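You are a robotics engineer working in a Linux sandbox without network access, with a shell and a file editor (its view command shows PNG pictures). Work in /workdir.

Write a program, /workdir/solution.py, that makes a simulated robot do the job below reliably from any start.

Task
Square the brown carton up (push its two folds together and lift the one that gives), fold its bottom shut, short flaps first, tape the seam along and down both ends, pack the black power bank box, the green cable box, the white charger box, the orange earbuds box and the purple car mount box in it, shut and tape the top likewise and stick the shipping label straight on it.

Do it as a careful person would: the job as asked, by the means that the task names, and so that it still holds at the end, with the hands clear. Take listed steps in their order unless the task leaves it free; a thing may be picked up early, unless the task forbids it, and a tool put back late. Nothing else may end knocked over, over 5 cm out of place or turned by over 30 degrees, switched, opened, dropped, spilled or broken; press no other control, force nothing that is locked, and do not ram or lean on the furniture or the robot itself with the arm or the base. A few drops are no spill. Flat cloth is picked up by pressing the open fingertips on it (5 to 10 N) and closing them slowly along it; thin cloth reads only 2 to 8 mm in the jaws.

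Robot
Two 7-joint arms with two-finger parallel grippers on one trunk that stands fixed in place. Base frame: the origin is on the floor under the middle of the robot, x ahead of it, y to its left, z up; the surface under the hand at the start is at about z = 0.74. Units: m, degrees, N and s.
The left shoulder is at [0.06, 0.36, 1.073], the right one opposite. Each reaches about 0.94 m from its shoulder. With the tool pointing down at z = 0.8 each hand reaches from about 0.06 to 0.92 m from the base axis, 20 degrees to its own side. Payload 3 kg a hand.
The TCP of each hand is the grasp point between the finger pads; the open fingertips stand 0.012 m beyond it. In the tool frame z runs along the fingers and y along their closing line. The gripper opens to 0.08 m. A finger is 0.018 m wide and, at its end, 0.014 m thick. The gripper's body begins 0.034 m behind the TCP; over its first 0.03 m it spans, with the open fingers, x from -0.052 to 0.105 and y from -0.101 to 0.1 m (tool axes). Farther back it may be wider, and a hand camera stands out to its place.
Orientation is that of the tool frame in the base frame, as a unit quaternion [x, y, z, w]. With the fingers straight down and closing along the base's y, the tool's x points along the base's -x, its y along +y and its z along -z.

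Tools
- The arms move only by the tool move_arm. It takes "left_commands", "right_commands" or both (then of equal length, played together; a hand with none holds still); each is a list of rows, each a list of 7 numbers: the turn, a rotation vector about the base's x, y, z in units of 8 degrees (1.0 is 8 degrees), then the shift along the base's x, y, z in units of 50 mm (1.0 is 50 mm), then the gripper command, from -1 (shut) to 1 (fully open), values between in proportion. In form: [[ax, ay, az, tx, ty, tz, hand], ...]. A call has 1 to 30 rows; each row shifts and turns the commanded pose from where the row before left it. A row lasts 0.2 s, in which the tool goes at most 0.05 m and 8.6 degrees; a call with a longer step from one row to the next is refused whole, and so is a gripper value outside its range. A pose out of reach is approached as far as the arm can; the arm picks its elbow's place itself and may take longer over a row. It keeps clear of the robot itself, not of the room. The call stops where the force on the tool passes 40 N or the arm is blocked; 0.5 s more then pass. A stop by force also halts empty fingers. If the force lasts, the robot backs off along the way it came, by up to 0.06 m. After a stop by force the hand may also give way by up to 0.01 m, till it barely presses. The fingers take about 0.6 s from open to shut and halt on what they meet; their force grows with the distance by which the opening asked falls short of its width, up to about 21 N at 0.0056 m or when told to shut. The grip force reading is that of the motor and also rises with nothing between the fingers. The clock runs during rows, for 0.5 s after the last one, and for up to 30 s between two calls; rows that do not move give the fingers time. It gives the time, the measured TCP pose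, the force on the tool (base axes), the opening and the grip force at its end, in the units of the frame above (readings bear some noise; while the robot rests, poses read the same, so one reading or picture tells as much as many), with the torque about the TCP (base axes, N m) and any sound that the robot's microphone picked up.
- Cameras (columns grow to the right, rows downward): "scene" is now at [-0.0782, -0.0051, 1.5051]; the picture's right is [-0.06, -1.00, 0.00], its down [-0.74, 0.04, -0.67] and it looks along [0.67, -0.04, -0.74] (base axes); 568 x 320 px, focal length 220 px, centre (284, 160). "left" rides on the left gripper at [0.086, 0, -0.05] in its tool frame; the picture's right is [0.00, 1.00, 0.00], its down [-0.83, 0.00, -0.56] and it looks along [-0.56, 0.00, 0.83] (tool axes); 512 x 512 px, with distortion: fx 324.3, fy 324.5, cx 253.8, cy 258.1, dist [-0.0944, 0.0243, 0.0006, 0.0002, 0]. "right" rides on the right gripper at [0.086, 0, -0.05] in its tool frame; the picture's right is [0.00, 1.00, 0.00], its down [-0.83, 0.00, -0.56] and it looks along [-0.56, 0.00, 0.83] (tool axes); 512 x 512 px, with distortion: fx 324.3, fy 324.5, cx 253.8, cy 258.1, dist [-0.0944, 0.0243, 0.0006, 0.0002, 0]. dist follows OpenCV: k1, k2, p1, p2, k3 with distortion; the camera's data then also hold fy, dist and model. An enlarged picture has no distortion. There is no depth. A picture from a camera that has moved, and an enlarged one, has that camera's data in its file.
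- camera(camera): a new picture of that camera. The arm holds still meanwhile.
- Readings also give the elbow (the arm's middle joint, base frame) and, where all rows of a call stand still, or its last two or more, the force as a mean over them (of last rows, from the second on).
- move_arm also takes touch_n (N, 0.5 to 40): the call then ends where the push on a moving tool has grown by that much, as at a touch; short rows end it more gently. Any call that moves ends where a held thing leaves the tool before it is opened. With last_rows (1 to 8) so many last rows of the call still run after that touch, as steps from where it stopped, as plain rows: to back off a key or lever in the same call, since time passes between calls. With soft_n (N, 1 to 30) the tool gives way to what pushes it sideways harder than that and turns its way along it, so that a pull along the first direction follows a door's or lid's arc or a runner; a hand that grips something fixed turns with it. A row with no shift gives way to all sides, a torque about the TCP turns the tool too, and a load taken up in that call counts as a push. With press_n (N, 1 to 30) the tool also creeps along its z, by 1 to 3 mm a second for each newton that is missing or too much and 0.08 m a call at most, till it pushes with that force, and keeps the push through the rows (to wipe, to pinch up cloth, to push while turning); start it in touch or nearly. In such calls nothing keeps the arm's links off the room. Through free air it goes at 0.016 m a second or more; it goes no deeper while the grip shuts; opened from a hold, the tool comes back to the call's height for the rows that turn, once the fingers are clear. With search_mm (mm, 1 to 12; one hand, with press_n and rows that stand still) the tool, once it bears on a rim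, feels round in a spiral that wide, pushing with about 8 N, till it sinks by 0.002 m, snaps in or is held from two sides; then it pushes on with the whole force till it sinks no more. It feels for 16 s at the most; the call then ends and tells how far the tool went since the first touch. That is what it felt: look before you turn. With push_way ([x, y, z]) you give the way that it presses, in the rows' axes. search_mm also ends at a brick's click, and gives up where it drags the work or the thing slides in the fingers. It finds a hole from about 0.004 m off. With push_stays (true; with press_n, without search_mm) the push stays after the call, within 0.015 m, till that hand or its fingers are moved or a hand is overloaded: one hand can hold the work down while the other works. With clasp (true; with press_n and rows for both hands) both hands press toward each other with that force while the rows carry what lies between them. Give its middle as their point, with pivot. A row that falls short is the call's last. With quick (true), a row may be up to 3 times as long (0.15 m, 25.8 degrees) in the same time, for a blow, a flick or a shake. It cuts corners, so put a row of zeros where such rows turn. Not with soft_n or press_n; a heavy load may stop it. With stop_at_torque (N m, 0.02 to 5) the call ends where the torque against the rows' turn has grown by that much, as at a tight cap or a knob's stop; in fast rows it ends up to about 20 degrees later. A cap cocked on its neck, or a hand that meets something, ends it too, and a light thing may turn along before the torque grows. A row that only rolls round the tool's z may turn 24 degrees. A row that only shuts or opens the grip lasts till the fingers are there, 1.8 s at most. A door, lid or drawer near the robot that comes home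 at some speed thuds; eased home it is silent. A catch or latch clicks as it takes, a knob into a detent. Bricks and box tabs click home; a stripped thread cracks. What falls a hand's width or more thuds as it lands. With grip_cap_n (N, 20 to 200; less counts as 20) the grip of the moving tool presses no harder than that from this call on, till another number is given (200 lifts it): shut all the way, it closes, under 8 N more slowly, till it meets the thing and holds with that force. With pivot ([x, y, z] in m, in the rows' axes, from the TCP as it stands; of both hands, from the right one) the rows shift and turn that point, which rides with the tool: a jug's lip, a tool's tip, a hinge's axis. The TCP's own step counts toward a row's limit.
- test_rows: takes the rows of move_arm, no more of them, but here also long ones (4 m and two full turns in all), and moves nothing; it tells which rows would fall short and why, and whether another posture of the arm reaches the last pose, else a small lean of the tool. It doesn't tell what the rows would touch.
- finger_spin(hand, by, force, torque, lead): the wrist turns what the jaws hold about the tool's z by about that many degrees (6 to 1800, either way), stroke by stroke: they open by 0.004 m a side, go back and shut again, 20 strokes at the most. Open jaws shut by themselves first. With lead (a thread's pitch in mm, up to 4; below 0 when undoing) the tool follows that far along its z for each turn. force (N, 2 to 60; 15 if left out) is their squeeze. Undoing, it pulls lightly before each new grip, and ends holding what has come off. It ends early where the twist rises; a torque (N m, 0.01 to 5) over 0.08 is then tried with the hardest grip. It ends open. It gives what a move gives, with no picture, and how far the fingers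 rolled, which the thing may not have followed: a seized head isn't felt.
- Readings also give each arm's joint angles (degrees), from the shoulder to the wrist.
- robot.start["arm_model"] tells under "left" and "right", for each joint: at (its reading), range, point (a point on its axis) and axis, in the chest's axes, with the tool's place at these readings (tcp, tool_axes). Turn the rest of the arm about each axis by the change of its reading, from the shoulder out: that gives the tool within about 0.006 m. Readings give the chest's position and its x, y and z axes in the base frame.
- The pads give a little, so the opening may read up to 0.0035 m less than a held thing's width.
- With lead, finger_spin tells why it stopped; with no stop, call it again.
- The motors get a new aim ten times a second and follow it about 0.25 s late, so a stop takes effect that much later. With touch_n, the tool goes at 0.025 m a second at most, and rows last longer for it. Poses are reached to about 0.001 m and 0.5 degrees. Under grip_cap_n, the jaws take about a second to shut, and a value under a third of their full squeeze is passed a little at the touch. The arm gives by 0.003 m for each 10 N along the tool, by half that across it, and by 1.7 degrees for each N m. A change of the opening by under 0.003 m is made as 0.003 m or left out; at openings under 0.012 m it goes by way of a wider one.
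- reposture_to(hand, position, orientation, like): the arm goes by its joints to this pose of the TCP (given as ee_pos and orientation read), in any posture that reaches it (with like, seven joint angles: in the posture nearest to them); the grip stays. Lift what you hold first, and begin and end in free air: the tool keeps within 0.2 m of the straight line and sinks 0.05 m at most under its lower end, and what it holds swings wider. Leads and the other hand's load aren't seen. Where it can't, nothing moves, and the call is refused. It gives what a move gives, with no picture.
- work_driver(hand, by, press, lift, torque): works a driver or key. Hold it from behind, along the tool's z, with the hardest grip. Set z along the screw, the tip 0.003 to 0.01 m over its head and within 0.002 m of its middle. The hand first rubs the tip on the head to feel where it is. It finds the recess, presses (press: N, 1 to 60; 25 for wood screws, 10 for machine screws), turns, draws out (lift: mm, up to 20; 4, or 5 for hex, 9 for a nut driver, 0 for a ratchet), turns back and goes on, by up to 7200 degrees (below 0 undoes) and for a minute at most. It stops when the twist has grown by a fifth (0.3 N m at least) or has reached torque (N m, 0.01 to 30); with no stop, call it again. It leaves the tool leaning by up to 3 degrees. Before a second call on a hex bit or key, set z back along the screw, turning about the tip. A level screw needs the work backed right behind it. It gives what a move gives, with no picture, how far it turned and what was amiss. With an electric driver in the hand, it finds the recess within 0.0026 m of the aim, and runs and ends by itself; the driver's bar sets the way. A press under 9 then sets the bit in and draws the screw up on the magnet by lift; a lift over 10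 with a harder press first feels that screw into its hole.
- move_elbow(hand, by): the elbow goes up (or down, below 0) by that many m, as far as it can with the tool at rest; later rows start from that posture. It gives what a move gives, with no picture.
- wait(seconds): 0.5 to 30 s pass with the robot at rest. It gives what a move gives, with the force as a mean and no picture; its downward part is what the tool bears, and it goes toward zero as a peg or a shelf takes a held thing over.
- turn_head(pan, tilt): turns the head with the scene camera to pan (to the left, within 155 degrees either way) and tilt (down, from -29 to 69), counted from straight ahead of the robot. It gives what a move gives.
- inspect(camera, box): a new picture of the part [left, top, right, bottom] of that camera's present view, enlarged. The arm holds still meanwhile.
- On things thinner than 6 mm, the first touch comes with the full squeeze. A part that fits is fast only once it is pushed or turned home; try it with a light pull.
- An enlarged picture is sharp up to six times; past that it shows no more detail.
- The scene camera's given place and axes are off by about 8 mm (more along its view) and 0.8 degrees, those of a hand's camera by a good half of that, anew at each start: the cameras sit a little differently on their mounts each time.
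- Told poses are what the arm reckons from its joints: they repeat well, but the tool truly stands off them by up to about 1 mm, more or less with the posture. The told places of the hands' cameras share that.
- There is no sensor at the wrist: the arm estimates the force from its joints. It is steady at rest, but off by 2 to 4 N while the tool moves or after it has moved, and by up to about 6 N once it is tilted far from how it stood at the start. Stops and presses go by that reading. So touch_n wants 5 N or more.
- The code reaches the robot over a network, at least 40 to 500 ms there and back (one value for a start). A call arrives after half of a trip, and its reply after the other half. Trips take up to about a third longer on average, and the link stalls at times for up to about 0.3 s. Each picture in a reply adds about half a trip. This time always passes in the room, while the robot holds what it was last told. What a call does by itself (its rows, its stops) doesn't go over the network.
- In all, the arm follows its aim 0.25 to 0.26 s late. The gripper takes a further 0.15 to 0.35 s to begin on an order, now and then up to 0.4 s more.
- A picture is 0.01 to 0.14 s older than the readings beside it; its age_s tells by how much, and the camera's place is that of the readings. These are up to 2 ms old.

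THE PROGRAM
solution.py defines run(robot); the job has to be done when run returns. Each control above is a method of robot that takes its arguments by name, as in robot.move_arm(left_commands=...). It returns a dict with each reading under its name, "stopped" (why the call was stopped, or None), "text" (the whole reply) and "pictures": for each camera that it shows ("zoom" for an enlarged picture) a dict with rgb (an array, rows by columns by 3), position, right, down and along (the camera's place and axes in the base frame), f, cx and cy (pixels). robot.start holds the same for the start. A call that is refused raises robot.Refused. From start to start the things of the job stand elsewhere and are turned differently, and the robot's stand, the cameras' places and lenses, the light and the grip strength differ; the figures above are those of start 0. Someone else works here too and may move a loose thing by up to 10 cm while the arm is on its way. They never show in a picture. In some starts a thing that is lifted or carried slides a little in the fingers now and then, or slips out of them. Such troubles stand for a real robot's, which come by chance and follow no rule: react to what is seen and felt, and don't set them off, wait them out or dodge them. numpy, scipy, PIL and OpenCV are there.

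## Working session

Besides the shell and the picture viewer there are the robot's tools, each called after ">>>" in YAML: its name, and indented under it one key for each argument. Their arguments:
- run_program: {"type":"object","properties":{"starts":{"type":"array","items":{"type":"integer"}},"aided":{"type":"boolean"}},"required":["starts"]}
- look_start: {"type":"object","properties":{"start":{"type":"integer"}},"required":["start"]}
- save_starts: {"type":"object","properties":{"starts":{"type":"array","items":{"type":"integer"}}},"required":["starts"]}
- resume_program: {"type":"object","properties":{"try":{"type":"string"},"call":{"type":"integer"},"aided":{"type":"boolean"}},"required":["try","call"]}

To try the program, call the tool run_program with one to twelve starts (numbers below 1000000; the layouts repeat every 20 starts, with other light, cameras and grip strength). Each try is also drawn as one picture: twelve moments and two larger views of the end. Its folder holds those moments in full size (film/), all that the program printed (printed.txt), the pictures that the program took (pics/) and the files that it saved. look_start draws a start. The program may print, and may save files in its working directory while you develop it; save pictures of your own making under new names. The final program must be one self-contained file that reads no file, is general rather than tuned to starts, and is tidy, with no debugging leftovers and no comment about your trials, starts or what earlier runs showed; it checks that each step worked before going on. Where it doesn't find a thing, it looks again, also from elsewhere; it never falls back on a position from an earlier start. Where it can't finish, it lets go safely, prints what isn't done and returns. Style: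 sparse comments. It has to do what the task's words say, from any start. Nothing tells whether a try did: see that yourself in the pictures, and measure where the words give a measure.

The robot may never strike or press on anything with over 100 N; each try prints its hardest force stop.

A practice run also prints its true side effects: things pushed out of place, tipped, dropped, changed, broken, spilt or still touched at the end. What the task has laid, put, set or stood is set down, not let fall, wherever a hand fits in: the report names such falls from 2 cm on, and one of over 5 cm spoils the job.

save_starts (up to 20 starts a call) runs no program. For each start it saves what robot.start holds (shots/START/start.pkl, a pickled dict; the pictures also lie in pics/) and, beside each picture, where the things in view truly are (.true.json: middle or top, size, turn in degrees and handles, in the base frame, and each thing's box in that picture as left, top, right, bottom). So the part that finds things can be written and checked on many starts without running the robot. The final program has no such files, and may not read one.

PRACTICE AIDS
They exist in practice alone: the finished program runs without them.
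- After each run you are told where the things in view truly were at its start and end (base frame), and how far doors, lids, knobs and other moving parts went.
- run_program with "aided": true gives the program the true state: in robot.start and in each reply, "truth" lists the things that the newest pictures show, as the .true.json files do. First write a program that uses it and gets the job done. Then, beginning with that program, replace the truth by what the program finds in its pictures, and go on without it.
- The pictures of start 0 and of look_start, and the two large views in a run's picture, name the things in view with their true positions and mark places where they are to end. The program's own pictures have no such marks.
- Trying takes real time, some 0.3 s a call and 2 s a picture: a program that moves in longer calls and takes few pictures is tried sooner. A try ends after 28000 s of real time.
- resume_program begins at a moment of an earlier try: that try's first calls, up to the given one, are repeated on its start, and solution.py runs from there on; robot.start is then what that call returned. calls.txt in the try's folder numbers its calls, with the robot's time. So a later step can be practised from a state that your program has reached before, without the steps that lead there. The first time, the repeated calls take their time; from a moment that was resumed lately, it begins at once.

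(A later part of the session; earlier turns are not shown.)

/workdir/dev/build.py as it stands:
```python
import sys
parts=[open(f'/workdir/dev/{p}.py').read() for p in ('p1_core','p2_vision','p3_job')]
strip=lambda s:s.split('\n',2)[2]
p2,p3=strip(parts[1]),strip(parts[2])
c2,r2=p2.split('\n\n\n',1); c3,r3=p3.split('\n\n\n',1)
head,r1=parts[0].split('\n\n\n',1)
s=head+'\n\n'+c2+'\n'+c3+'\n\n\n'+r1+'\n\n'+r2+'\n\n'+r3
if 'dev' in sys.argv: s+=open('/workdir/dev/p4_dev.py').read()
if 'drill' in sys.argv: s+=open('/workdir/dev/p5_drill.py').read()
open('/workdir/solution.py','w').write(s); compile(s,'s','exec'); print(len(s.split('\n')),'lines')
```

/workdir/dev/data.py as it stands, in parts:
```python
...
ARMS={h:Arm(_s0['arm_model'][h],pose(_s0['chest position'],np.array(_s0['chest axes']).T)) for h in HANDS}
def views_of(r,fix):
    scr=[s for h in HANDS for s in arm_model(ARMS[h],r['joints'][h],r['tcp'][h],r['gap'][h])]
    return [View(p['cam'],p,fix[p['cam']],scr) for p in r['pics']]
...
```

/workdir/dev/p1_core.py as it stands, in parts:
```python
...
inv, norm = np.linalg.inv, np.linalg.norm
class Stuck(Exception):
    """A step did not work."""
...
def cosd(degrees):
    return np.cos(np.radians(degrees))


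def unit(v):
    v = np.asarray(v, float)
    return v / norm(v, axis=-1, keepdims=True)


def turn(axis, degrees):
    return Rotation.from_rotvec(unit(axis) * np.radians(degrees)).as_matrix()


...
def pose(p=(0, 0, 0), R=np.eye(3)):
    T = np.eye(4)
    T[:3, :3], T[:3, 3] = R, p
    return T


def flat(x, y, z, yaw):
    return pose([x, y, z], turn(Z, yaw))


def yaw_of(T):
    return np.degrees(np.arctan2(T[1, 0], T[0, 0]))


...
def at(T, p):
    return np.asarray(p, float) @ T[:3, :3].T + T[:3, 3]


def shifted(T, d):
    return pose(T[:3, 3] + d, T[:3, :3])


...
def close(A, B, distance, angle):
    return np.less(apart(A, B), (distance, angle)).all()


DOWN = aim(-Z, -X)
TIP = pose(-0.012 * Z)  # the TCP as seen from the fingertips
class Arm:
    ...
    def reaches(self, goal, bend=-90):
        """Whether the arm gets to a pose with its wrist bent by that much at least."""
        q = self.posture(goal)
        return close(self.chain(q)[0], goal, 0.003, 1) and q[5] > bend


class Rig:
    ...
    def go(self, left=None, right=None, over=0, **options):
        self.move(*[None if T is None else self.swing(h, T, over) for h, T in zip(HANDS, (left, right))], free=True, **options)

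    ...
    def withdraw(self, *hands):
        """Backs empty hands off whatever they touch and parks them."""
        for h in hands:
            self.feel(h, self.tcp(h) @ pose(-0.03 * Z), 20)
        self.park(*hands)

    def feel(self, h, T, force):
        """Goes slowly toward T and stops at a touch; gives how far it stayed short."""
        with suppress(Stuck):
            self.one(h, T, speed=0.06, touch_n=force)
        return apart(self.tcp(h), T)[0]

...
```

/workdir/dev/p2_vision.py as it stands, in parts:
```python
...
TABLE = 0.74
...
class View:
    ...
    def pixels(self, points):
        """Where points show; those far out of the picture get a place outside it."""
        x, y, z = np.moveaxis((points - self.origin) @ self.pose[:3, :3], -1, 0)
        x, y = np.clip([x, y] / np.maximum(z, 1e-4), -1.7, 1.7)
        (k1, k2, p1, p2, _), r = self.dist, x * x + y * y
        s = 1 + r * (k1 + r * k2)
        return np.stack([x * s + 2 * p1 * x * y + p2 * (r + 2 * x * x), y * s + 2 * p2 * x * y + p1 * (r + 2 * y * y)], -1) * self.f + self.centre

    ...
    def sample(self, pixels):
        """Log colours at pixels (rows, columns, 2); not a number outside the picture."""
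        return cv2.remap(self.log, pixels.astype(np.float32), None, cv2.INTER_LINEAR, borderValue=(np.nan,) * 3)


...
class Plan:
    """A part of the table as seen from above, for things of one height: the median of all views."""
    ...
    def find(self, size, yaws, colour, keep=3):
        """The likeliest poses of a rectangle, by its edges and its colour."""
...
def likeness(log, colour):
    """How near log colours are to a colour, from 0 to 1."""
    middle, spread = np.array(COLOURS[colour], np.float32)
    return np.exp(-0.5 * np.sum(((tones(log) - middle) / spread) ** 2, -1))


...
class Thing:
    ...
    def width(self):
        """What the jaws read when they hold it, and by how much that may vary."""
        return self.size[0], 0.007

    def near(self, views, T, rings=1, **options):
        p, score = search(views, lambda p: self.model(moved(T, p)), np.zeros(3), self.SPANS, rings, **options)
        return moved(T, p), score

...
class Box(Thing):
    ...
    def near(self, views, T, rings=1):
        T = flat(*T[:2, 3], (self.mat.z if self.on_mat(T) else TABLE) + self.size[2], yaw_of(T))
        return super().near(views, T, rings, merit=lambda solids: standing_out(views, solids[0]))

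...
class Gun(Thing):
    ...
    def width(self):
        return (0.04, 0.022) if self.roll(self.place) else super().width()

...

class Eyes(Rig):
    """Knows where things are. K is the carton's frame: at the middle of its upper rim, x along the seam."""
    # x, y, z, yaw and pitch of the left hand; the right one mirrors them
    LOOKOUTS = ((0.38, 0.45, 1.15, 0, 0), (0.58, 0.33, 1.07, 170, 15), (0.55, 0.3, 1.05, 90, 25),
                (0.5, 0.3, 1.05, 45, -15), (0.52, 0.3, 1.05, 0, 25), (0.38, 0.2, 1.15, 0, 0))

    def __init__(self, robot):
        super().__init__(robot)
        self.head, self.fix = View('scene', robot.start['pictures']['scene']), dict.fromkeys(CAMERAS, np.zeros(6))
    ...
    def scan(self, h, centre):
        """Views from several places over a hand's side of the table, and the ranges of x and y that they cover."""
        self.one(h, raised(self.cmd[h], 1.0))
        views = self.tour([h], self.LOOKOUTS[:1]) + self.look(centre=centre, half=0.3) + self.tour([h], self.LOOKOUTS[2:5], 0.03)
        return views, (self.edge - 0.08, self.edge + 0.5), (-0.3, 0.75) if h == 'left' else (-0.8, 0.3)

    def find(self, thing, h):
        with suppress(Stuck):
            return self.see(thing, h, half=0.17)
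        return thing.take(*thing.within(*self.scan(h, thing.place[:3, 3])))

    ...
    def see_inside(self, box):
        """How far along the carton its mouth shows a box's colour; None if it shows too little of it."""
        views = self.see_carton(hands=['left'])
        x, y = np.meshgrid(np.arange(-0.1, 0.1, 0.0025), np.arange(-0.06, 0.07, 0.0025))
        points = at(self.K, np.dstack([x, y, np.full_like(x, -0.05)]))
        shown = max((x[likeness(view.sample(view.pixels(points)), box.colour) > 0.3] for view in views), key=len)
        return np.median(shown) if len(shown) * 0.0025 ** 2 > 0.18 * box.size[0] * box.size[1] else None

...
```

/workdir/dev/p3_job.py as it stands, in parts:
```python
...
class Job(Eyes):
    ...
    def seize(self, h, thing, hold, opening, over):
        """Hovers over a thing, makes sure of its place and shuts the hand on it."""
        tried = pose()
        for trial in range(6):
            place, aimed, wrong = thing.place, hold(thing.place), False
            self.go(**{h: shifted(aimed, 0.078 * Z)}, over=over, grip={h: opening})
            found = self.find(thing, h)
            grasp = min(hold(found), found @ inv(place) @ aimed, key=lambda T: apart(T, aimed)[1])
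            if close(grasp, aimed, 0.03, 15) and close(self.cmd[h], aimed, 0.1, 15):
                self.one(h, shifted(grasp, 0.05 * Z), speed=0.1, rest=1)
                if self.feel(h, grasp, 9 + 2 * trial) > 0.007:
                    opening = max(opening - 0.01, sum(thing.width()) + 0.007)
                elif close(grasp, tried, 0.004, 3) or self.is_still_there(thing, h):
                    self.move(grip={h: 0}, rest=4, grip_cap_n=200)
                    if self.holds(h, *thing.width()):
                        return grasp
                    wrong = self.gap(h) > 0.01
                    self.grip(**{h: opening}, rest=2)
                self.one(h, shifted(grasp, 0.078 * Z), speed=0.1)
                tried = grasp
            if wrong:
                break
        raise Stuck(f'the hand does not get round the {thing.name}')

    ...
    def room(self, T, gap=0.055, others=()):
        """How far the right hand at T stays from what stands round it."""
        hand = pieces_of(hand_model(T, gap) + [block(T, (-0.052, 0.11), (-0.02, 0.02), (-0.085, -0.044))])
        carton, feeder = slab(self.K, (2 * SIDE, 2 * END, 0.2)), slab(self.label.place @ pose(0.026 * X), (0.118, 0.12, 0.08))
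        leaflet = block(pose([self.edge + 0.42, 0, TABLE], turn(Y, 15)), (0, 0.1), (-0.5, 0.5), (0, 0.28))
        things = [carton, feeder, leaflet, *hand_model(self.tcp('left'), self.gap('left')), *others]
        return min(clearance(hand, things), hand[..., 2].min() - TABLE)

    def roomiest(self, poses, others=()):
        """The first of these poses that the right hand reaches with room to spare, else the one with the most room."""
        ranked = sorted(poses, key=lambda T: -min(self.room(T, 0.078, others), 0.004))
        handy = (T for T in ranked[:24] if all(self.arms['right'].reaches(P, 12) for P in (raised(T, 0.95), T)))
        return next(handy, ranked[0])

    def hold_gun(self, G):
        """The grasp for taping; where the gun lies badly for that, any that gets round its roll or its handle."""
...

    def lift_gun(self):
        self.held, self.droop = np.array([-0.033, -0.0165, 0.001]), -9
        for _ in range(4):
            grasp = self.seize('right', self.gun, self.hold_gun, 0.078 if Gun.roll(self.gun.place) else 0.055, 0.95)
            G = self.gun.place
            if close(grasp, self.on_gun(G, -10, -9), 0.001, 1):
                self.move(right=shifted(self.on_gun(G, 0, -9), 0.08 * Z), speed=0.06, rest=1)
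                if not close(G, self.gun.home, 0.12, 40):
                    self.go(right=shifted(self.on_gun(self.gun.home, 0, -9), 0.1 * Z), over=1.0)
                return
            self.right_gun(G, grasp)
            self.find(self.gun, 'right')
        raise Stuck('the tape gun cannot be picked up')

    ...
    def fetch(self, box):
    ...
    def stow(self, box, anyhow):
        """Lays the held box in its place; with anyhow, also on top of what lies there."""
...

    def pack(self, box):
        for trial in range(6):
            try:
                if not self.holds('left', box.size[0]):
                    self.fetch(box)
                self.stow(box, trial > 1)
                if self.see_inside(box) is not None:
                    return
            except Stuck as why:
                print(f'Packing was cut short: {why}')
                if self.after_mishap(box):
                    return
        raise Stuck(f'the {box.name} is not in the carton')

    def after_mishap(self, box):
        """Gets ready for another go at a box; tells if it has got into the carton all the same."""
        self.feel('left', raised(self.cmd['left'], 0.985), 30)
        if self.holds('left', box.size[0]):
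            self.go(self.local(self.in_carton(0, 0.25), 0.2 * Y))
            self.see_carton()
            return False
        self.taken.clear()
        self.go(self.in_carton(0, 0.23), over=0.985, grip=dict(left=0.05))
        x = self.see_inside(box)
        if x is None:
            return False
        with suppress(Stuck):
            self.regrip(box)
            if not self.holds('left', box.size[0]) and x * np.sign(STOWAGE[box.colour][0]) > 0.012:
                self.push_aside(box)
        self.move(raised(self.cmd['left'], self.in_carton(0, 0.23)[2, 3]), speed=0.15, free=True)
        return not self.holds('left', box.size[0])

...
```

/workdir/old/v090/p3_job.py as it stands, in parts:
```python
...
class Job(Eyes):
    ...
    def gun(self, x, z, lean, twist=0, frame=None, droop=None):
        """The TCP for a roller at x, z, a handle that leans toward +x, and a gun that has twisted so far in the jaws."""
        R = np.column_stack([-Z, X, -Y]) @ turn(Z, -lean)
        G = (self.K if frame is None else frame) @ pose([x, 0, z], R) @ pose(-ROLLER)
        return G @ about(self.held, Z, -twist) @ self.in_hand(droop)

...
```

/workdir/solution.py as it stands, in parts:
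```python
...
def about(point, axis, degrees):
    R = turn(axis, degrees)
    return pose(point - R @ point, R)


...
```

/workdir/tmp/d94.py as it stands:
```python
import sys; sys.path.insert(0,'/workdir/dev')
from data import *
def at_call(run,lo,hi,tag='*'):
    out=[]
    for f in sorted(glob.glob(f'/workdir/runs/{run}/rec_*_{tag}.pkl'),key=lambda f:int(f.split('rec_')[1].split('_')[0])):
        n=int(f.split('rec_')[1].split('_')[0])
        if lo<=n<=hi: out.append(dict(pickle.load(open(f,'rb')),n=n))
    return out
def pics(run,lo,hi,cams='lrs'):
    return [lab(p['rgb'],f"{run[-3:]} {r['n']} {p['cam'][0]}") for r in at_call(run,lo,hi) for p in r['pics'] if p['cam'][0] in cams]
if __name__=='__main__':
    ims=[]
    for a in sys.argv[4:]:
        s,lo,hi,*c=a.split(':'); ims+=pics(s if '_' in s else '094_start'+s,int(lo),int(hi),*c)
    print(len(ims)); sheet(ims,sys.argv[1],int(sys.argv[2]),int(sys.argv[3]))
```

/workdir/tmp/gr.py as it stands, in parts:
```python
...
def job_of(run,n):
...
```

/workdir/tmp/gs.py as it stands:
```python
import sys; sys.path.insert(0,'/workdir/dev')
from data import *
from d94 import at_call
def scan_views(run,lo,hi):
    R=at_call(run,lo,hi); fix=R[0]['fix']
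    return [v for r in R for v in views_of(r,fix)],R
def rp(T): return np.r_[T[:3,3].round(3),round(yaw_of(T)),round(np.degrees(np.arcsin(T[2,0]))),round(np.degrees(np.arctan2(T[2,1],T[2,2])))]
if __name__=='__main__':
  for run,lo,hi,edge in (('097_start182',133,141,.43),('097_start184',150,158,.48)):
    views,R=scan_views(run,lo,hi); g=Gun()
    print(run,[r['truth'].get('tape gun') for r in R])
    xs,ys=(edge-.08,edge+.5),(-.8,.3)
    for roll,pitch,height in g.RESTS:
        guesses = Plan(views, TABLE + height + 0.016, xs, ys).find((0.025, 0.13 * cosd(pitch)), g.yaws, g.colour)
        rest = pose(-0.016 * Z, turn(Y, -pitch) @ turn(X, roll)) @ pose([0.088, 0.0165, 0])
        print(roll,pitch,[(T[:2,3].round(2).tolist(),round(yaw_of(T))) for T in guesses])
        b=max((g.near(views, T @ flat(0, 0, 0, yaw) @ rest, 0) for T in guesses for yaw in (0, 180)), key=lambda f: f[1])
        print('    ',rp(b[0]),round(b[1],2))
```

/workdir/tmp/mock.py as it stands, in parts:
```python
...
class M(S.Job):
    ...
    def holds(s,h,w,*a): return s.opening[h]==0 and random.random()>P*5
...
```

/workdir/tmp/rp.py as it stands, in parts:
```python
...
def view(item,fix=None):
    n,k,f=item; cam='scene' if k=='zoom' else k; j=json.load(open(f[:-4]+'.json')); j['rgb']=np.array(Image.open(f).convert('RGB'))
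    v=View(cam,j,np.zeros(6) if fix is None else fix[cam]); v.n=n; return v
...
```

```bash
cd /workdir/tmp; cat > gv.py <<'E'
from gs import *
from scipy import ndimage
def red_cloud(views,xs,ys):
    grid=np.stack(np.meshgrid(np.arange(*xs,0.006),np.arange(*ys,0.006),TABLE+np.arange(0.005,0.22,0.006),indexing='ij'),-1)
    pts=grid.reshape(-1,grid.shape[2],3)
    L=np.array([likeness(v.sample(v.pixels(pts)),'red') for v in views])
    return pts,L
if __name__=='__main__':
  for run,lo,hi,edge in (('097_start182',133,141,.43),('097_start184',150,158,.48)):
    views,R=scan_views(run,lo,hi); g=Gun()
    xs,ys=(edge-.08,edge+.55),(-.8,.3)
    t=time.time(); pts,L=red_cloud(views,xs,ys); n=(L>0.15).sum(0); print(time.time()-t,[(k,(n>=k).sum()) for k in (2,3,4,5)])
    P=pts[n>=4]; 
    lab_,k=ndimage.label((n>=3).reshape(len(np.arange(*xs,.006)),-1,n.shape[1]),np.ones((3,3,3)))
    for i in range(1,k+1):
        Q=pts.reshape(-1,3)[lab_.ravel()==i]
        if len(Q)>20:
            u,s,vt=np.linalg.svd(Q-Q.mean(0),full_matrices=False); print(len(Q),Q.mean(0),s/np.sqrt(len(Q)),vt[0],n.ravel()[lab_.ravel()==i].max())
E
python3 gv.py; grep -n "gun \[" ../runs/097_start1{76,77,79,80,86}/log.txt | grep -v "roll 0" | cut -c1-200 | head -30
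```

```text
0.318892240524292 [(2, np.int64(2141)), (3, np.int64(608)), (4, np.int64(94)), (5, np.int64(0))]
590 [ 0.8906 -0.1687  0.7844] [0.0436 0.0177 0.0057] [ 0.8506  0.0004 -0.5259] 4
0.2673683166503906 [(2, np.int64(2489)), (3, np.int64(452)), (4, np.int64(153)), (5, np.int64(73))]
448 [ 0.6956 -0.2232  0.9023] [0.0475 0.0101 0.0061] [ 0.5506  0.3859 -0.7402] 5
../runs/097_start176/log.txt:141:   gun [0.525, -0.337, 0.788] -58 roll 90 0.71 ([0.527, -0.337, 0.786], [[0.479, -0.26, 0.758]], 90)
../runs/097_start176/log.txt:147:   gun [0.526, -0.337, 0.787] -58 roll 90 0.71 ([0.527, -0.337, 0.786], [[0.479, -0.26, 0.758]], 90)
../runs/097_start176/log.txt:283:   gun [0.631, -0.227, 0.789] -83 roll -90 0.76 ([0.631, -0.226, 0.789], [[0.619, -0.133, 0.772]], 90)
../runs/097_start176/log.txt:286:   gun [0.63, -0.227, 0.789] -83 roll -90 0.66 ([0.631, -0.226, 0.789], [[0.619, -0.133, 0.772]], 90)
../runs/097_start176/log.txt:341:   gun [0.605, -0.198, 0.806] 164 roll -90 0.64 None
../runs/097_start176/log.txt:367:   gun [0.601, -0.197, 0.812] 164 roll -90 0.63 ([0.604, -0.197, 0.809], [[0.69, -0.222, 0.84]], 90)
../runs/097_start177/log.txt:98:   gun [0.615, -0.186, 0.788] -109 roll -90 0.64 ([0.614, -0.185, 0.789], [[0.649, -0.099, 0.772]], 90)
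../runs/097_start177/log.txt:104:   gun [0.613, -0.186, 0.79] -112 roll -90 0.68 ([0.614, -0.185, 0.789], [[0.649, -0.099, 0.772]], 90)
../runs/097_start177/log.txt:219:   gun [0.616, -0.216, 0.791] -107 roll -90 0.7 ([0.618, -0.216, 0.789], [[0.647, -0.127, 0.772]], 90)
../runs/097_start177/log.txt:225:   gun [0.617, -0.217, 0.79] -108 roll -90 0.67 ([0.618, -0.216, 0.789], [[0.647, -0.127, 0.772]], 90)
../runs/097_start177/log.txt:293:   gun [0.644, -0.231, 0.79] -98 roll -90 0.73 ([0.645, -0.231, 0.789], [[0.658, -0.138, 0.772]], 90)
../runs/097_start177/log.txt:299:   gun [0.645, -0.23, 0.79] -98 roll -90 0.69 ([0.645, -0.231, 0.789], [[0.658, -0.138, 0.772]], 90)
../runs/097_start177/log.txt:360:   gun [0.579, -0.17, 0.803] 176 roll -90 0.72 None
../runs/097_start177/log.txt:384:   gun [0.578, -0.169, 0.805] 176 roll -90 0.66 ([0.58, -0.169, 0.802], [[0.673, -0.176, 0.82]], 90)
../runs/097_start179/log.txt:97:   gun [0.618, -0.191, 0.826] 170 roll -90 0.75 None
../runs/097_start179/log.txt:103:   gun [0.622, -0.191, 0.828] 170 roll -90 0.7 ([0.618, -0.191, 0.827], [[0.667, -0.2, 0.908]], 90)
../runs/097_start179/log.txt:172:   gun [0.639, -0.167, 0.789] -165 roll -90 0.67 None
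../runs/097_start179/log.txt:178:   gun [0.64, -0.167, 0.79] -166 roll -90 0.61 ([0.64, -0.167, 0.789], [[0.731, -0.143, 0.772]], 90)
../runs/097_start179/log.txt:242:   gun [0.73, -0.218, 0.789] -106 roll -90 0.71 None
../runs/097_start179/log.txt:248:   gun [0.731, -0.216, 0.789] -107 roll -90 0.68 ([0.73, -0.216, 0.789], [[0.757, -0.127, 0.772]], 90)
../runs/097_start179/log.txt:255:   gun [0.73, -0.215, 0.79] -107 roll -90 0.68 ([0.73, -0.216, 0.789], [[0.757, -0.126, 0.772]], 90)
../runs/097_start179/log.txt:262:   gun [0.73, -0.215, 0.79] -106 roll -90 0.66 ([0.73, -0.216, 0.789], [[0.757, -0.127, 0.772]], 90)
../runs/097_start179/log.txt:269:   gun [0.731, -0.216, 0.789] -107 roll -90 0.7 ([0.73, -0.216, 0.789], [[0.757, -0.127, 0.772]], 90)
../runs/097_start179/log.txt:275:   gun [0.73, -0.216, 0.789] -107 roll -90 0.68 ([0.729, -0.216, 0.789], [[0.757, -0.127, 0.772]], 90)
../runs/097_start179/log.txt:281:   gun [0.73, -0.217, 0.788] -107 roll -90 0.67 ([0.729, -0.216, 0.789], [[0.757, -0.127, 0.772]], 90)
../runs/097_start179/log.txt:292:   gun [0.728, -0.217, 0.789] -107 roll -90 0.7 ([0.728, -0.216, 0.789], [[0.757, -0.127, 0.772]], 90)
../runs/097_start179/log.txt:298:   gun [0.728, -0.216, 0.79] -108 roll -90 0.67 ([0.728, -0.216, 0.789], [[0.757, -0.127, 0.772]], 90)
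../runs/097_start179/log.txt:305:   gun [0.728, -0.216, 0.789] -108 roll -90 0.67 ([0.727, -0.216, 0.789], [[0.756, -0.127, 0.772]], 90)
../runs/097_start180/log.txt:138:   gun [0.686, -0.171, 0.805] 168 roll -90 0.7 None
../runs/097_start180/log.txt:144:   gun [0.686, -0.171, 0.808] 169 roll -90 0.57 ([0.687, -0.172, 0.805], [[0.777, -0.191, 0.829]], 90)
```

```bash
cd /workdir; cp dev/p1_core.py old/p1_097.py; cp dev/p2_vision.py old/p2_097.py; cp dev/p3_job.py old/p3_097.py
cd tmp; cat > gw.py <<'E'
from gs import *
from multiprocessing import Pool
class Gun2(Gun):
    def within(self, views, xs, ys, rings=0):
        cell, best = 0.006, (None, -1)
        space = np.stack(np.meshgrid(np.arange(*xs, cell), np.arange(*ys, cell), TABLE + np.arange(40) * cell, indexing='ij'), -1)
        red = sum(likeness(view.sample(view.pixels(space.reshape(-1, 40, 3))), 'red') > 0.15 for view in views).reshape(space.shape[:3])
        def guess(rest, yaw):
            roll, pitch, height = rest
            R = turn(Z, yaw) @ turn(Y, -pitch)
            score = sum(weight * np.roll(red[..., k], (-i, -j), (0, 1)) for v, weight in ((0, 4), (0.03, -1), (-0.03, -1))
                        for i, j, k in np.rint((np.linspace([-0.06, v, 0], [0.06, v, 0], 7) @ R.T + height * Z) / cell).astype(int))
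            score = cv2.blur(score.astype(np.float32), (3, 3))
            middle = space[np.unravel_index(score.argmax(), score.shape)][0] + height * Z
            return score.max(), pose(middle, R @ turn(X, roll)) @ pose([0.088, 0.0165, 0])
        out=[]
        for rest in self.RESTS:
            if best[1] < 0.7:
                for side in (0, 180):
                    T = max((guess(rest, yaw + side) for yaw in range(-90, 90, 10)), key=lambda g: g[0])[1]
                    best = max(best, self.near(views, T, rings), key=lambda f: f[1])
        if best[1] < 0.7:
            best = max(best, self.near(views, best[0], 1), key=lambda f: f[1])
        return best
def job(a):
    run,kind,lo,hi=a
    R=at_call(run,lo,hi); R=[r for r in R if r['pics']]
    fix=R[-1]['fix'] if kind!='survey' else at_call(run,22,30)[0]['fix']
    views=[v for r in R for v in views_of(r,fix)]
    tr=[r['truth']['tape gun'] for r in R if 'tape gun' in r['truth']]
    if kind=='see': 
        x,y=R[0]['places']['tape gun'][:2,3]; xs,ys=(x-.26,x+.26),(y-.26,y+.26)
    else: xs,ys=(.3,.98),(-.8,.3 if kind=='scan' else -0.0)
    out=[]
    for G in (Gun,Gun2):
        t=time.process_time(); T,s=G().within(views,xs,ys); out.append((rp(T),round(s,2),round(time.process_time()-t,1)))
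    c=tr[-1].get('centre') if tr else None
    return f"{run} {kind} {lo} true {c} | "+' | '.join(f"{o[0][:3]} {o[0][3:].astype(int)} s{o[1]} {o[2]}s" for o in out), [o[1] for o in out], norm(out[0][0][:3]-out[1][0][:3])
def cases():
    for d in sorted(glob.glob('/workdir/runs/09[4-7]_start*')):
        run=d.split('/')[-1]
        ns=lambda tag:sorted(int(f.split('rec_')[1].split('_')[0]) for f in glob.glob(f'{d}/rec_*_{tag}.pkl'))
        if not ns('survey'): continue
        if run[:3] in('096','097'): yield run,'survey',0,20
        last=None
        for n in ns('scan'):
            r=at_call(run,n,n)[0]
            if r['tcp']['right'][2,3]>1.14 and abs(r['tcp']['right'][1,3]+.45)<.01 and (last is None or n>last+60): last=n; yield run,'scan',n-1,n+7
        see=ns('see')
        k=0
        for a,b in zip(see,see[1:]):
            r=at_call(run,a,a)[0]
            if b==a+2 and r['pics'][0]['cam']=='right' and a>80 and k<3 and 'tape gun' in r['places'] and len(r['pics'])==2: k+=1; yield run,'see',a,b
if __name__=='__main__':
    C=list(cases()); print(len(C))
    with Pool(os.cpu_count()) as p: res=p.map(job,C)
    for (line,s,d),c in zip(res,C):
        if d>0.01 or min(s)<0.6: print(line)
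    for kind in ('survey','scan','see'):
        S=np.array([s for (l,s,d),c in zip(res,C) if c[1]==kind]); print(kind,len(S),(S>0.55).sum(0))
E
nproc; time OMP_NUM_THREADS=1 OPENBLAS_NUM_THREADS=1 python3 gw.py 2>&1 | cut -c1-230
```

```text
2
144
094_start143 scan 265 true None | [ 0.61  -0.147  0.769] [74  0  0] s0.31 7.2s | [ 0.623 -0.28   0.769] [-92   0   0] s0.29 2.0s
094_start143 scan 331 true None | [ 0.648 -0.137  0.767] [  74    1 -177] s0.29 6.8s | [ 0.653 -0.134  0.785] [65  5 99] s0.29 2.0s
094_start143 see 260 true None | [ 0.526 -0.262  0.769] [175   0   0] s0.24 3.1s | [ 0.546 -0.224  0.832] [-21 -49 -86] s0.41 0.9s
094_start144 see 210 true None | [ 0.72  -0.15   0.802] [-173    1  -91] s0.47 3.4s | [ 0.746 -0.147  0.798] [-175    5  -90] s0.63 1.2s
094_start144 see 214 true None | [ 0.655 -0.378  0.769] [-179    0    0] s0.27 3.3s | [ 0.912 -0.565  0.787] [-97  17 -91] s0.19 1.1s
094_start144 see 235 true None | [ 0.653 -0.375  0.769] [178   0   0] s0.23 3.2s | [ 0.993 -0.408  0.769] [  57    1 -178] s0.19 1.1s
094_start145 see 283 true None | [ 0.615 -0.184  0.806] [172  -7 -88] s0.49 3.0s | [ 0.599 -0.178  0.825] [175 -49 -89] s0.72 0.6s
094_start145 see 298 true None | [ 0.617 -0.187  0.8  ] [169   1 -85] s0.44 3.0s | [ 0.599 -0.178  0.826] [175 -49 -89] s0.71 0.6s
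094_start146 scan 218 true None | [ 0.73  -0.134  0.819] [-175  -33  -86] s0.48 7.1s | [ 0.721 -0.143  0.828] [171 -50 -89] s0.72 1.2s
094_start146 scan 284 true None | [ 0.73  -0.135  0.819] [-176  -34  -86] s0.49 7.2s | [ 0.723 -0.142  0.827] [173 -48 -88] s0.72 1.3s
094_start146 scan 351 true None | [ 0.73  -0.135  0.819] [-175  -33  -86] s0.47 7.6s | [ 0.724 -0.142  0.827] [173 -48 -88] s0.72 1.2s
094_start146 scan 418 true None | [ 0.726 -0.134  0.817] [-176  -34  -86] s0.49 7.1s | [ 0.723 -0.142  0.826] [173 -48 -88] s0.72 1.2s
094_start146 see 209 true None | [ 0.776 -0.149  0.827] [173 -47 -88] s0.6 3.1s | [ 0.722 -0.141  0.826] [173 -50 -89] s0.76 0.6s
094_start146 see 213 true None | [ 0.839 -0.442  0.769] [7 0 0] s0.29 3.4s | [ 1.004 -0.185  0.785] [170   7  92] s0.43 1.0s
094_start146 see 234 true None | [ 0.839 -0.443  0.769] [6 0 0] s0.31 3.4s | [ 1.014 -0.187  0.783] [170  10  92] s0.57 1.0s
094_start148 see 333 true None | [ 0.579 -0.152  0.83 ] [-17 -51 -97] s0.57 3.1s | [ 0.573 -0.152  0.82 ] [-16 -50 -97] s0.61 1.0s
094_start149 see 269 true None | [ 0.73  -0.114  0.791] [170  18 -89] s0.72 1.6s | [ 0.719 -0.11   0.828] [ -5 -53 -87] s0.65 0.9s
094_start150 see 251 true None | [ 0.638 -0.383  0.769] [-85   0   0] s0.32 3.5s | [ 0.635 -0.252  0.768] [-94   4 179] s0.67 1.1s
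094_start150 see 266 true None | [ 0.638 -0.383  0.769] [-85   0   0] s0.31 3.2s | [ 0.635 -0.252  0.768] [-94   4 179] s0.67 1.1s
094_start151 see 250 true None | [ 0.717 -0.159  0.802] [168   1 -89] s0.61 2.8s | [ 0.699 -0.154  0.828] [171 -47 -88] s0.75 0.6s
096_start166 see 254 true None | [ 0.618 -0.214  0.785] [-45   4  85] s0.54 3.1s | [ 0.618 -0.214  0.785] [-45   5  85] s0.53 1.0s
096_start168 see 228 true None | [ 0.662 -0.183  0.804] [157   8 -90] s0.63 2.9s | [ 0.671 -0.187  0.801] [157   8 -91] s0.64 1.1s
096_start171 see 206 true None | [ 0.491 -0.309  0.783] [  1  26 -89] s0.67 2.9s | [ 0.327 -0.29   0.785] [169   5  88] s0.66 0.8s
096_start171 see 211 true None | [ 0.48  -0.303  0.79 ] [ -4  21 -88] s0.55 2.7s | [ 0.479 -0.301  0.794] [ -3  22 -87] s0.57 0.9s
096_start171 see 225 true None | [ 0.479 -0.305  0.787] [ -5  18 -89] s0.55 2.8s | [ 0.48  -0.306  0.785] [ -5  19 -89] s0.57 1.0s
096_start172 see 229 true None | [ 0.578 -0.16   0.803] [163  -6 -92] s0.69 2.7s | [ 0.558 -0.153  0.824] [163 -50 -91] s0.76 0.5s
096_start173 see 225 true None | [ 0.444 -0.57   0.766] [-91  -1 178] s0.3 2.9s | [ 0.774 -0.457  0.766] [ -13    5 -179] s0.54 0.8s
097_start180 see 111 true None | [ 0.684 -0.217  0.769] [-85   0   0] s0.67 3.0s | [ 0.667 -0.189  0.769] [127   0   0] s0.4 1.0s
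097_start182 scan 133 true None | [ 0.845 -0.06   0.769] [114   0   0] s0.4 6.6s | [ 0.814 -0.152  0.789] [167  21 -90] s0.72 1.0s
097_start182 see 128 true None | [ 0.76  -0.14   0.835] [-10 -49 -90] s0.45 3.1s | [ 0.779 -0.143  0.824] [-11 -46 -89] s0.51 1.1s
097_start182 see 144 true None | [ 0.759 -0.136  0.828] [ -8 -49 -93] s0.5 3.2s | [ 0.772 -0.139  0.819] [ -4 -49 -89] s0.49 1.0s
097_start183 scan 187 true None | [ 0.623 -0.211  0.769] [-111    0    0] s0.72 0.9s | [ 0.57  -0.287  0.824] [ 29 -51 -88] s0.3 2.0s
097_start183 see 182 true None | [ 0.713 -0.226  0.769] [-15   0   0] s0.39 3.2s | [ 0.572 -0.228  0.769] [163   0   0] s0.38 1.1s
097_start184 scan 150 true None | [0.887 0.01  0.769] [92  0  0] s0.33 6.6s | [ 0.713 -0.18   0.825] [ 55 -49 -90] s0.68 1.8s
097_start186 scan 117 true None | [ 0.841 -0.143  0.79 ] [169  21 -90] s0.7 6.5s | [ 0.858 -0.139  0.769] [166   0   0] s0.34 1.9s
097_start186 see 112 true None | [ 0.862 -0.138  0.788] [174  29 -89] s0.49 3.1s | [ 0.792 -0.134  0.832] [-11 -54 -93] s0.45 1.1s
097_start186 see 128 true None | [ 0.79  -0.134  0.828] [-11 -48 -92] s0.45 3.2s | [ 0.808 -0.133  0.819] [ -8 -52 -94] s0.46 1.1s
survey 24 [24 24]
scan 29 [21 25]
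see 91 [72 79]
real	4m8.276s
user	7m52.202s
sys	0m7.019s
```

```bash
cd /workdir; python3 - <<'E'
import re
p='dev/p2_vision.py'; s=open(p).read()
old=s[s.index("    def within(self, views, xs, ys, rings=0):\n        best = None, -1"):s.index("class Eyes(Rig):")]
new='''    def within(self, views, xs, ys, rings=0):
        def red_line(pitch, height, yaw):
            """Where in space such a handle would show red in the most views, with none beside it."""
            R = turn(Z, yaw) @ turn(Y, -pitch)
            score = sum(weight * np.roll(red[..., k], (-i, -j), (0, 1)) for v, weight in ((0, 4), (0.03, -1), (-0.03, -1))
                        for i, j, k in np.rint((np.linspace([-0.06, v, 0], [0.06, v, 0], 7) @ R.T + height * Z) / cell).astype(int))
            score = cv2.blur(score.astype(np.float32), (3, 3)).ravel()
            return score.max(), flat(*columns[score.argmax(), 0] + (height + 0.016) * Z, yaw)

        best, cell = (None, -1), 0.006
        space = np.stack(np.meshgrid(np.arange(*xs, cell), np.arange(*ys, cell), TABLE + np.arange(40) * cell, indexing='ij'), -1)
        columns = space.reshape(-1, 40, 3)
        red = sum(likeness(view.sample(view.pixels(columns)), 'red') > 0.15 for view in views).reshape(space.shape[:3])
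        for roll, pitch, height in self.RESTS:
            if best[1] < 0.7:
                guesses = Plan(views, TABLE + height + 0.016, xs, ys).find((0.025, 0.13 * cosd(pitch)), self.yaws, self.colour)
                guesses = [T @ flat(0, 0, 0, yaw) for T in guesses for yaw in (0, 180)]
                guesses += [max((red_line(pitch, height, side + yaw) for yaw in self.yaws[::2]), key=lambda f: f[0])[1] for side in (0, 180)]
                rest = pose(-0.016 * Z, turn(Y, -pitch) @ turn(X, roll)) @ pose([0.088, 0.0165, 0])
                best = max(best, *(self.near(views, T @ rest, rings) for T in guesses), key=lambda f: f[1])
        return best if best[1] > 0.7 else max(best, self.near(views, best[0]), key=lambda f: f[1])


'''
s=s.replace(old,new); open(p,'w').write(s)
p='dev/p3_job.py'; s=open(p).read()
old=s[s.index("    def pack(self, box):"):s.index("    def after_mishap")]
new='''    def pack(self, box):
        for trial in range(7):
            try:
                if trial and self.after_mishap(box):
                    return
                if not self.holds('left', box.size[0]):
                    self.fetch(box)
                self.stow(box, trial > 1)
                if self.see_inside(box) is not None:
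                    return
            except Stuck as why:
                print(f'Packing was cut short: {why}')
        raise Stuck(f'the {box.name} is not in the carton')

'''
s=s.replace(old,new)
s=s.replace('''    def lift_gun(self):
        self.held, self.droop = np.array([-0.033, -0.0165, 0.001]), -9
        for _ in range(4):
''','''    def pull_gun_clear(self, G):
        """Drags a gun that leaves the hand no room toward its place, by a press on its roll."""
        top = at(G, [0.036, 0.0095, 0]) + Z * (0.0535 if abs(Gun.roll(G)) == 90 else 0.026)
        press = self.roomiest([pose(top, turn(Z, yaw) @ DOWN) @ TIP for yaw in range(-90, 90, 15)])
        self.go(right=shifted(press, 0.03 * Z), over=0.95, grip=dict(right=0))
        self.feel('right', shifted(press, -0.008 * Z), 9)
        self.feel('right', shifted(self.cmd['right'], 0.09 * unit((self.gun.home - G)[:3, 3] * (X + Y))), 25)
        self.withdraw('right')
        self.find(self.gun, 'right')

    def lift_gun(self):
        self.held, self.droop = np.array([-0.033, -0.0165, 0.001]), -9
        for _ in range(4):
            if not close(self.gun.place, self.gun.home, 0.06, 181) and self.room(self.hold_gun(self.gun.place)) < -0.01:
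                self.pull_gun_clear(self.gun.place)
                continue
''')
open(p,'w').write(s)
E
cd tmp; cat > gw2.py <<'E'
from gw import *
def job2(a):
    run,kind,lo,hi=a
    R=[r for r in at_call(run,lo,hi) if r['pics']]
    fix=R[-1]['fix'] if kind!='survey' else at_call(run,22,30)[0]['fix']
    views=[v for r in R for v in views_of(r,fix)]
    if kind=='see': 
        x,y=R[0]['places']['tape gun'][:2,3]; xs,ys=(x-.26,x+.26),(y-.26,y+.26)
    else: xs,ys=(.35,.93),(-.8,.3 if kind=='scan' else -0.0)
    t=time.process_time(); T,s=Gun().within(views,xs,ys); return a,rp(T),round(s,2),round(time.process_time()-t,1)
C=[('097_start182','scan',133,141),('097_start184','scan',150,158),('097_start183','scan',187,195),('097_start186','scan',117,125),('097_start180','see',111,113),('094_start146','see',234,236),('096_start171','see',206,208),('097_start176','survey',0,20)]
with Pool(2) as p:
    for r in p.map(job2,C): print(*r)
E
OMP_NUM_THREADS=1 python3 gw2.py; cat > gp.py <<'E'
from gr import *
for run,n in (('097_start183',200),('097_start186',236),('097_start179',242)):
    j=job_of(run,n); G=j.gun.place; g=j.hold_gun(G); print(run,G[:3,3],j.room(g),j.K[:3,3])
    top = at(G, [0.036, 0.0095, 0]) + Z * (0.0535 if abs(Gun.roll(G)) == 90 else 0.026)
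    P=j.roomiest([pose(top, turn(Z, yaw) @ DOWN) @ TIP for yaw in range(-90, 90, 15)]); print('  press',P[:3,3],yaw_of(P),j.room(P,0.0),ARMS['right'].reaches(P))
E
python3 gp.py; sed -n 242,320p ../runs/097_start179/log.txt | cut -c1-170 | head -50
```

```text
('097_start182', 'scan', 133, 141) [  0.851  -0.07    0.769 109.      0.      0.   ] 0.41 7.7
('097_start184', 'scan', 150, 158) [  0.714  -0.18    0.825  49.    -49.    -92.   ] 0.57 7.9
('097_start183', 'scan', 187, 195) [   0.623   -0.212    0.769 -111.       0.       0.   ] 0.72 1.2
('097_start186', 'scan', 117, 125) [  0.841  -0.144   0.791 169.     21.    -90.   ] 0.7 4.2
('097_start180', 'see', 111, 113) [  0.684  -0.217   0.769 -85.      0.      0.   ] 0.67 4.2
('094_start146', 'see', 234, 236) [  1.014  -0.187   0.783 170.     10.     92.   ] 0.57 4.1
('096_start171', 'see', 206, 208) [  0.488  -0.307   0.784   1.     34.    -89.   ] 0.69 4.0
('097_start176', 'survey', 0, 20) [ 0.479 -0.336  0.769 10.     0.     0.   ] 0.79 2.0
097_start183 [ 0.6234 -0.2111  0.769 ] -0.02072002514176427 [ 0.5175 -0.0732  0.917 ]
  press [ 0.6193 -0.2481  0.807 ] 150.0 0.013181274515101121 True
097_start186 [ 0.6963 -0.2212  0.769 ] 0.007933138719800281 [0.5973 0.0282 0.917 ]
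  press [ 0.73   -0.2053  0.807 ] 90.00000000000001 0.021062494382829852 True
097_start179 [ 0.5435 -0.3167  0.769 ] 0.007933138719800281 [ 0.4696 -0.0169  0.917 ]
  press [ 0.5777 -0.302   0.807 ] 90.00000000000001 0.05400000000000016 True
   gun [0.73, -0.218, 0.789] -106 roll -90 0.71 None
   carton [0.47,-0.017] -12.0 flaps [89,89,83,87] looks 3 err [-2,-1] 0.0 true [90,90,90,90] 
===== take_gun  #276 05:27:49
#277 t527 park:263 | r [0.419,-0.38,1.13] e[-1,0,0] 0d F[0.4,-0.8,0.7] g0.0 q[-8,-36,4,144,3,72,-6] 
#278 t533 seize:1000 | r [0.714,-0.254,0.904] e[0,0,-1] 0d F[0.6,-0.8,-0.7] g78.0 q[-3,28,13,110,-11,32,119] 
   saw tape [0.731,-0.216] -107 s0.68 err [1,0] 0.4 t90 
   gun [0.731, -0.216, 0.789] -107 roll -90 0.68 ([0.73, -0.216, 0.789], [[0.757, -0.127, 0.772]], 90)
#281 t535 seize:1004 | r [0.713,-0.253,0.877] e[0,-1,1] 0d F[0.6,-0.3,-0.5] g78.0 
#282 t538 feel:280 | r [0.713,-0.253,0.828] e[0,0,2] 0d F[0.4,0.4,0.6] g78.0 
   still tape [0.731,-0.216] -107 s0.68 err [3,8] 0.4 t90 !! no
#285 t539 seize:1013 | r [0.712,-0.252,0.905] e[-1,0,0] 0d F[0.3,-0.5,-0.6] g78.0 
#286 t542 seize:1000 | r [0.713,-0.252,0.906] e[0,0,1] 0d F[0.2,0.0,-0.4] g78.0 q[17,27,-7,111,3,31,110] 
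   saw tape [0.73,-0.215] -107 s0.68 err [0,1] 0.2 t90 
   gun [0.73, -0.215, 0.79] -107 roll -90 0.68 ([0.73, -0.216, 0.789], [[0.757, -0.126, 0.772]], 90)
#290 t548 seize:1004 | r [0.713,-0.252,0.877] e[0,0,0] 0d F[-0.6,-0.6,-0.2] g78.0 
   extra {'stopped': "stopped in row 5 (right hand): the force on the tool changed by as much as was asked; the commanded pose now lies on the row's line, as far along as
#291 t550 feel:280 | r [0.714,-0.252,0.834] e[1,0,7] 0d F[-0.9,0.3,-0.3] g78.0 q[17,35,-7,110,9,25,106] 
#292 t552 seize:1013 | r [0.712,-0.252,0.904] e[-1,0,-1] 0d F[-0.8,-1.3,-1.0] g78.0 
#293 t554 seize:1000 | r [0.712,-0.251,0.904] e[-1,0,-1] 0d F[0.1,-0.9,0.0] g68.9 q[19,27,-10,111,8,32,107] 
   saw tape [0.73,-0.215] -106 s0.66 err [0,1] 0.8 t90 
   gun [0.73, -0.215, 0.79] -106 roll -90 0.66 ([0.73, -0.216, 0.789], [[0.757, -0.127, 0.772]], 90)
#297 t560 seize:1004 | r [0.713,-0.253,0.877] e[0,-1,0] 0d F[-0.4,0.6,-0.1] g68.9 
   extra {'stopped': "stopped in row 5 (right hand): the force on the tool changed by as much as was asked; the commanded pose now lies on the row's line, as far along as
#298 t563 feel:280 | r [0.714,-0.252,0.834] e[1,0,8] 0d F[-0.8,1.1,1.3] g68.9 q[17,35,-8,109,10,26,104] 
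#299 t565 seize:1013 | r [0.712,-0.253,0.904] e[-1,0,-1] 0d F[-0.9,-0.1,-0.3] g68.9 
#300 t567 seize:1000 | r [0.712,-0.253,0.904] e[-1,0,-1] 0d F[-0.4,0.7,0.0] g68.9 q[18,27,-9,111,10,32,105] 
   saw tape [0.731,-0.216] -107 s0.70 err [1,0] 0.1 t90 
   gun [0.731, -0.216, 0.789] -107 roll -90 0.7 ([0.73, -0.216, 0.789], [[0.757, -0.127, 0.772]], 90)
#304 t572 seize:1004 | r [0.713,-0.252,0.877] e[0,0,0] 1d F[0.2,-0.1,0.1] g68.9 
#305 t575 feel:280 | r [0.715,-0.252,0.834] e[2,0,7] 1d F[0.3,-0.8,12.4] g68.9 
#306 t577 seize:1013 | r [0.713,-0.253,0.904] e[0,-1,0] 0d F[0.7,0.0,-0.4] g68.9 
#307 t579 seize:1000 | r [0.714,-0.252,0.905] e[1,0,0] 1d F[0.4,-0.2,-0.1] g68.9 q[22,27,-12,111,7,31,108] 
   saw tape [0.73,-0.216] -107 s0.68 err [1,0] -0.0 t90 
   gun [0.73, -0.216, 0.789] -107 roll -90 0.68 ([0.729, -0.216, 0.789], [[0.757, -0.127, 0.772]], 90)
#310 t581 seize:1004 | r [0.712,-0.252,0.877] e[-1,0,1] 0d F[-0.8,0.6,0.3] g68.9 
#311 t584 feel:280 | r [0.714,-0.252,0.834] e[2,0,7] 0d F[-1.4,0.5,13.7] g68.9 
#312 t585 seize:1013 | r [0.712,-0.252,0.904] e[-1,0,-1] 0d F[-0.1,0.4,-0.1] g68.9 
#313 t588 seize:1000 | r [0.712,-0.252,0.905] e[0,0,1] 0d F[-1.3,0.6,-0.3] g68.9 q[22,27,-13,112,8,31,107] 
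   saw tape [0.73,-0.217] -107 s0.67 err [1,-1] -0.1 t90 
   gun [0.73, -0.217, 0.788] -107 roll -90 0.67 ([0.729, -0.216, 0.789], [[0.757, -0.127, 0.772]], 90)
#316 t590 seize:1004 | r [0.712,-0.254,0.875] e[0,-1,0] 0d F[0.8,-1.1,0.5] g68.9 
#317 t592 feel:280 | r [0.714,-0.253,0.834] e[2,0,9] 0d F[-0.2,-1.5,17.5] g68.9 
#318 t594 seize:1013 | r [0.713,-0.253,0.903] e[1,-1,0] 0d F[0.9,0.0,-0.1] g68.9 
   !! take_gun Stuck('the hand does not get round the tape gun') 
===== start_over  #318 05:29:59
#319 t596 feel:280 | r [0.707,-0.254,0.931] e[1,0,-1] 0d F[1.2,-0.1,0.3] g68.9 
#320 t601 park:263 | r [0.42,-0.38,1.13] e[0,0,0] 0d F[1.2,0.9,0.7] g68.9 q[21,-38,-20,144,-12,73,9] 
#321 repose right [-12, -36, 8, 144, 5, 72, -8] [-12, -36, 8, 144, 5, 72, -8] None
#322 t604 park:263 | r [0.42,-0.38,1.13] e[0,0,0] 0d F[0.2,-0.2,0.1] g68.9 q[-12,-36,8,144,5,72,-8] 
   saw tape [0.728,-0.217] -107 s0.70 err [0,-1] 1.2 t90 
```

```bash
cd /workdir; python3 - <<'E'
p='dev/p2_vision.py'; s=open(p).read()
s=s.replace("""        return best if best[1] > 0.7 else max(best, self.near(views, best[0]), key=lambda f: f[1])
""","""        turned = [about(at(best[0], -0.088 * X), Z, yaw) @ best[0] for yaw in (0, -15, 15) if best[1] < 0.7]
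        return max([best, *(self.near(views, T) for T in turned)], key=lambda f: f[1])
""")
s=s.replace("(self.edge - 0.08, self.edge + 0.5), (-0.3, 0.75)","(self.edge - 0.08, self.edge + 0.56), (-0.3, 0.75)")
open(p,'w').write(s)
p='dev/p3_job.py'; s=open(p).read()
s=s.replace("if self.feel(h, grasp, 9 + 2 * trial) > 0.007:","if self.feel(h, grasp, 9 + 2 * trial) > min(thing.width()[1], 0.012):")
open(p,'w').write(s)
E
cd tmp; sed -i 's/xs,ys=(.35,.93)/xs,ys=(.37,1.01)/' gw2.py; OMP_NUM_THREADS=1 python3 gw2.py; cd ..; python3 dev/build.py; python3 tmp/mock.py 0 1 | tail -3;  python3 tmp/mock.py 0.01 6 | tail -12; wc -l solution.py
```

```text
('097_start182', 'scan', 133, 141) [  0.814  -0.152   0.789 167.     21.    -90.   ] 0.73 4.7
('097_start184', 'scan', 150, 158) [  0.713  -0.18    0.825  55.    -49.    -90.   ] 0.68 9.3
('097_start183', 'scan', 187, 195) [   0.603   -0.3      0.769 -105.       0.       0.   ] 0.32 9.5
('097_start186', 'scan', 117, 125) [  0.841  -0.144   0.79  169.     21.    -90.   ] 0.7 9.1
('097_start180', 'see', 111, 113) [  0.684  -0.217   0.769 -85.      0.      0.   ] 0.67 4.7
('094_start146', 'see', 234, 236) [  1.014  -0.187   0.783 170.     10.     92.   ] 0.57 4.7
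('096_start171', 'see', 206, 208) [  0.488  -0.307   0.784   1.     34.    -89.   ] 0.69 4.5
('097_start176', 'survey', 0, 20) [ 0.479 -0.336  0.769 10.     0.     0.   ] 0.79 14.0
1749 lines
The carton is packed, taped and labelled.
0 348
Trying again: mock
Trying again: unseen
Packing was cut short: the white charger box has left the hand
Trying again: mock
Taping was cut short: mock
The carton is packed, taped and labelled.
4 504
Trying again: mock
Trying again: unseen
Taping was cut short: mock
Stopped: mock. Not done: taping its bottom, turning it upright, packing the black power bank box, packing the green cable box, packing the white charger box, packing the orange earbuds box, packing the purple car mount box, folding its top shut, taping its top, sticking the label on.
5 117
1748 solution.py
```

```bash
cd /workdir; grep -n '!!' runs/097_start178/log.txt | cut -c1-200 | head -30; cat runs/097_start178/printed.txt | cut -c1-200; grep -n '!!' runs/097_start180/log.txt | cut -c1-160 | head -30
```

```text
179:   tape True xxxxxxxxxxxxxxxx....xxxxxxx !!
350:   still green [0.674,0.361] -0 s1.42 err [0,-1] -0.1 t0 !! no
384:   !! #369 heard thud
385:   !! DRILL slip left [ 0.568 -0.004  0.978] 0.0
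414:   still orange [0.789,0.365] 2 s1.47 err [0,-1] -0.4 t0 !! no
450:   !! #438 heard thud
451:   !! DRILL slip left [ 0.568 -0.004  0.916] 0.0
464:   !! pack Stuck('stopped in row 4 (left hand): the held thing left the tool; the commanded pose is now the measured one') 
Packing was cut short: drill
Packing was cut short: drill
Stopped: stopped in row 4 (left hand): the held thing left the tool; the commanded pose is now the measured one. Not done: packing the purple car mount box, folding its top shut.
90:   !! drill holds the gun
92:   !! DRILL slip right [ 0.702 -0.254  0.94 ] 0.0
97:   saw tape [0.684,-0.217] -85 s0.67 err [-1,0] -0.4 t0 !! moved 0.133 96
116:   !! drill end tape [0.605,-0.329] 8 s0.78 err [0,0] 0.4 t0 [0.011 2.952]
129:   !! DRILL slip right [ 0.769 -0.207  0.979] 0.0
131:   !! take_gun Stuck('drill') 
137:   saw tape [0.686,-0.171] 168 s0.70 !! moved 0.181 169
158:   saw tape [0.584,-0.287] 24 s0.81 err [-1,-1] 0.8 t0 !! moved 0.036 12
172:   !! drill holds the gun
182:   !! drill end tape [0.596,-0.329] 4 s0.79 err [0,-1] 0.3 t0 [0.01 7.02]
197:   !! drill holds the gun
199:   !! DRILL slip right [ 0.728 -0.236  0.954] 0.0
204:   saw tape [0.693,-0.163] -106 s0.71 err [-1,-1] 0.5 t90 !! moved 0.194 147
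212:   still tape [0.694,-0.163] -107 s0.66 err [-2,-7] 0.3 t90 !! no
220:   still tape [0.695,-0.157] -107 s0.67 err [-3,-9] 0.3 t90 !! no
227:   still tape [0.698,-0.149] -106 s0.66 err [-2,-7] -0.5 t90 !! no
234:   still tape [0.699,-0.143] -106 s0.67 err [-3,-8] -0.4 t90 !! no
241:   still tape [0.701,-0.136] -106 s0.64 err [-2,-7] -0.1 t90 !! no
249:   still tape [0.703,-0.13] -106 s0.65 err [-2,-8] 0.0 t90 !! no
260:   still tape [0.705,-0.123] -106 s0.67 err [-2,-7] -0.4 t90 !! no
267:   still tape [0.706,-0.118] -106 s0.65 err [-2,-8] -0.2 t90 !! no
274:   still tape [0.708,-0.111] -106 s0.63 err [-1,-7] -0.7 t90 !! no
281:   still tape [0.709,-0.105] -105 s0.66 err [-2,-8] -0.2 t90 !! no
288:   still tape [0.711,-0.098] -105 s0.65 err [-2,-10] 0.2 t90 !! no
295:   still tape [0.713,-0.088] -105 s0.63 err [-1,-7] -0.6 t90 !! no
306:   still tape [0.715,-0.082] -104 s0.64 err [-1,-8] -0.3 t90 !! no
313:   still tape [0.715,-0.075] -104 s0.65 err [-2,-7] 0.0 t90 !! no
320:   still tape [0.717,-0.069] -104 s0.66 err [-1,-9] 0.4 t90 !! no
327:   still tape [0.718,-0.061] -104 s0.64 err [-1,-8] -0.7 t90 !! no
334:   still tape [0.72,-0.054] -104 s0.65 err [0,-9] -0.6 t90 !! no
```

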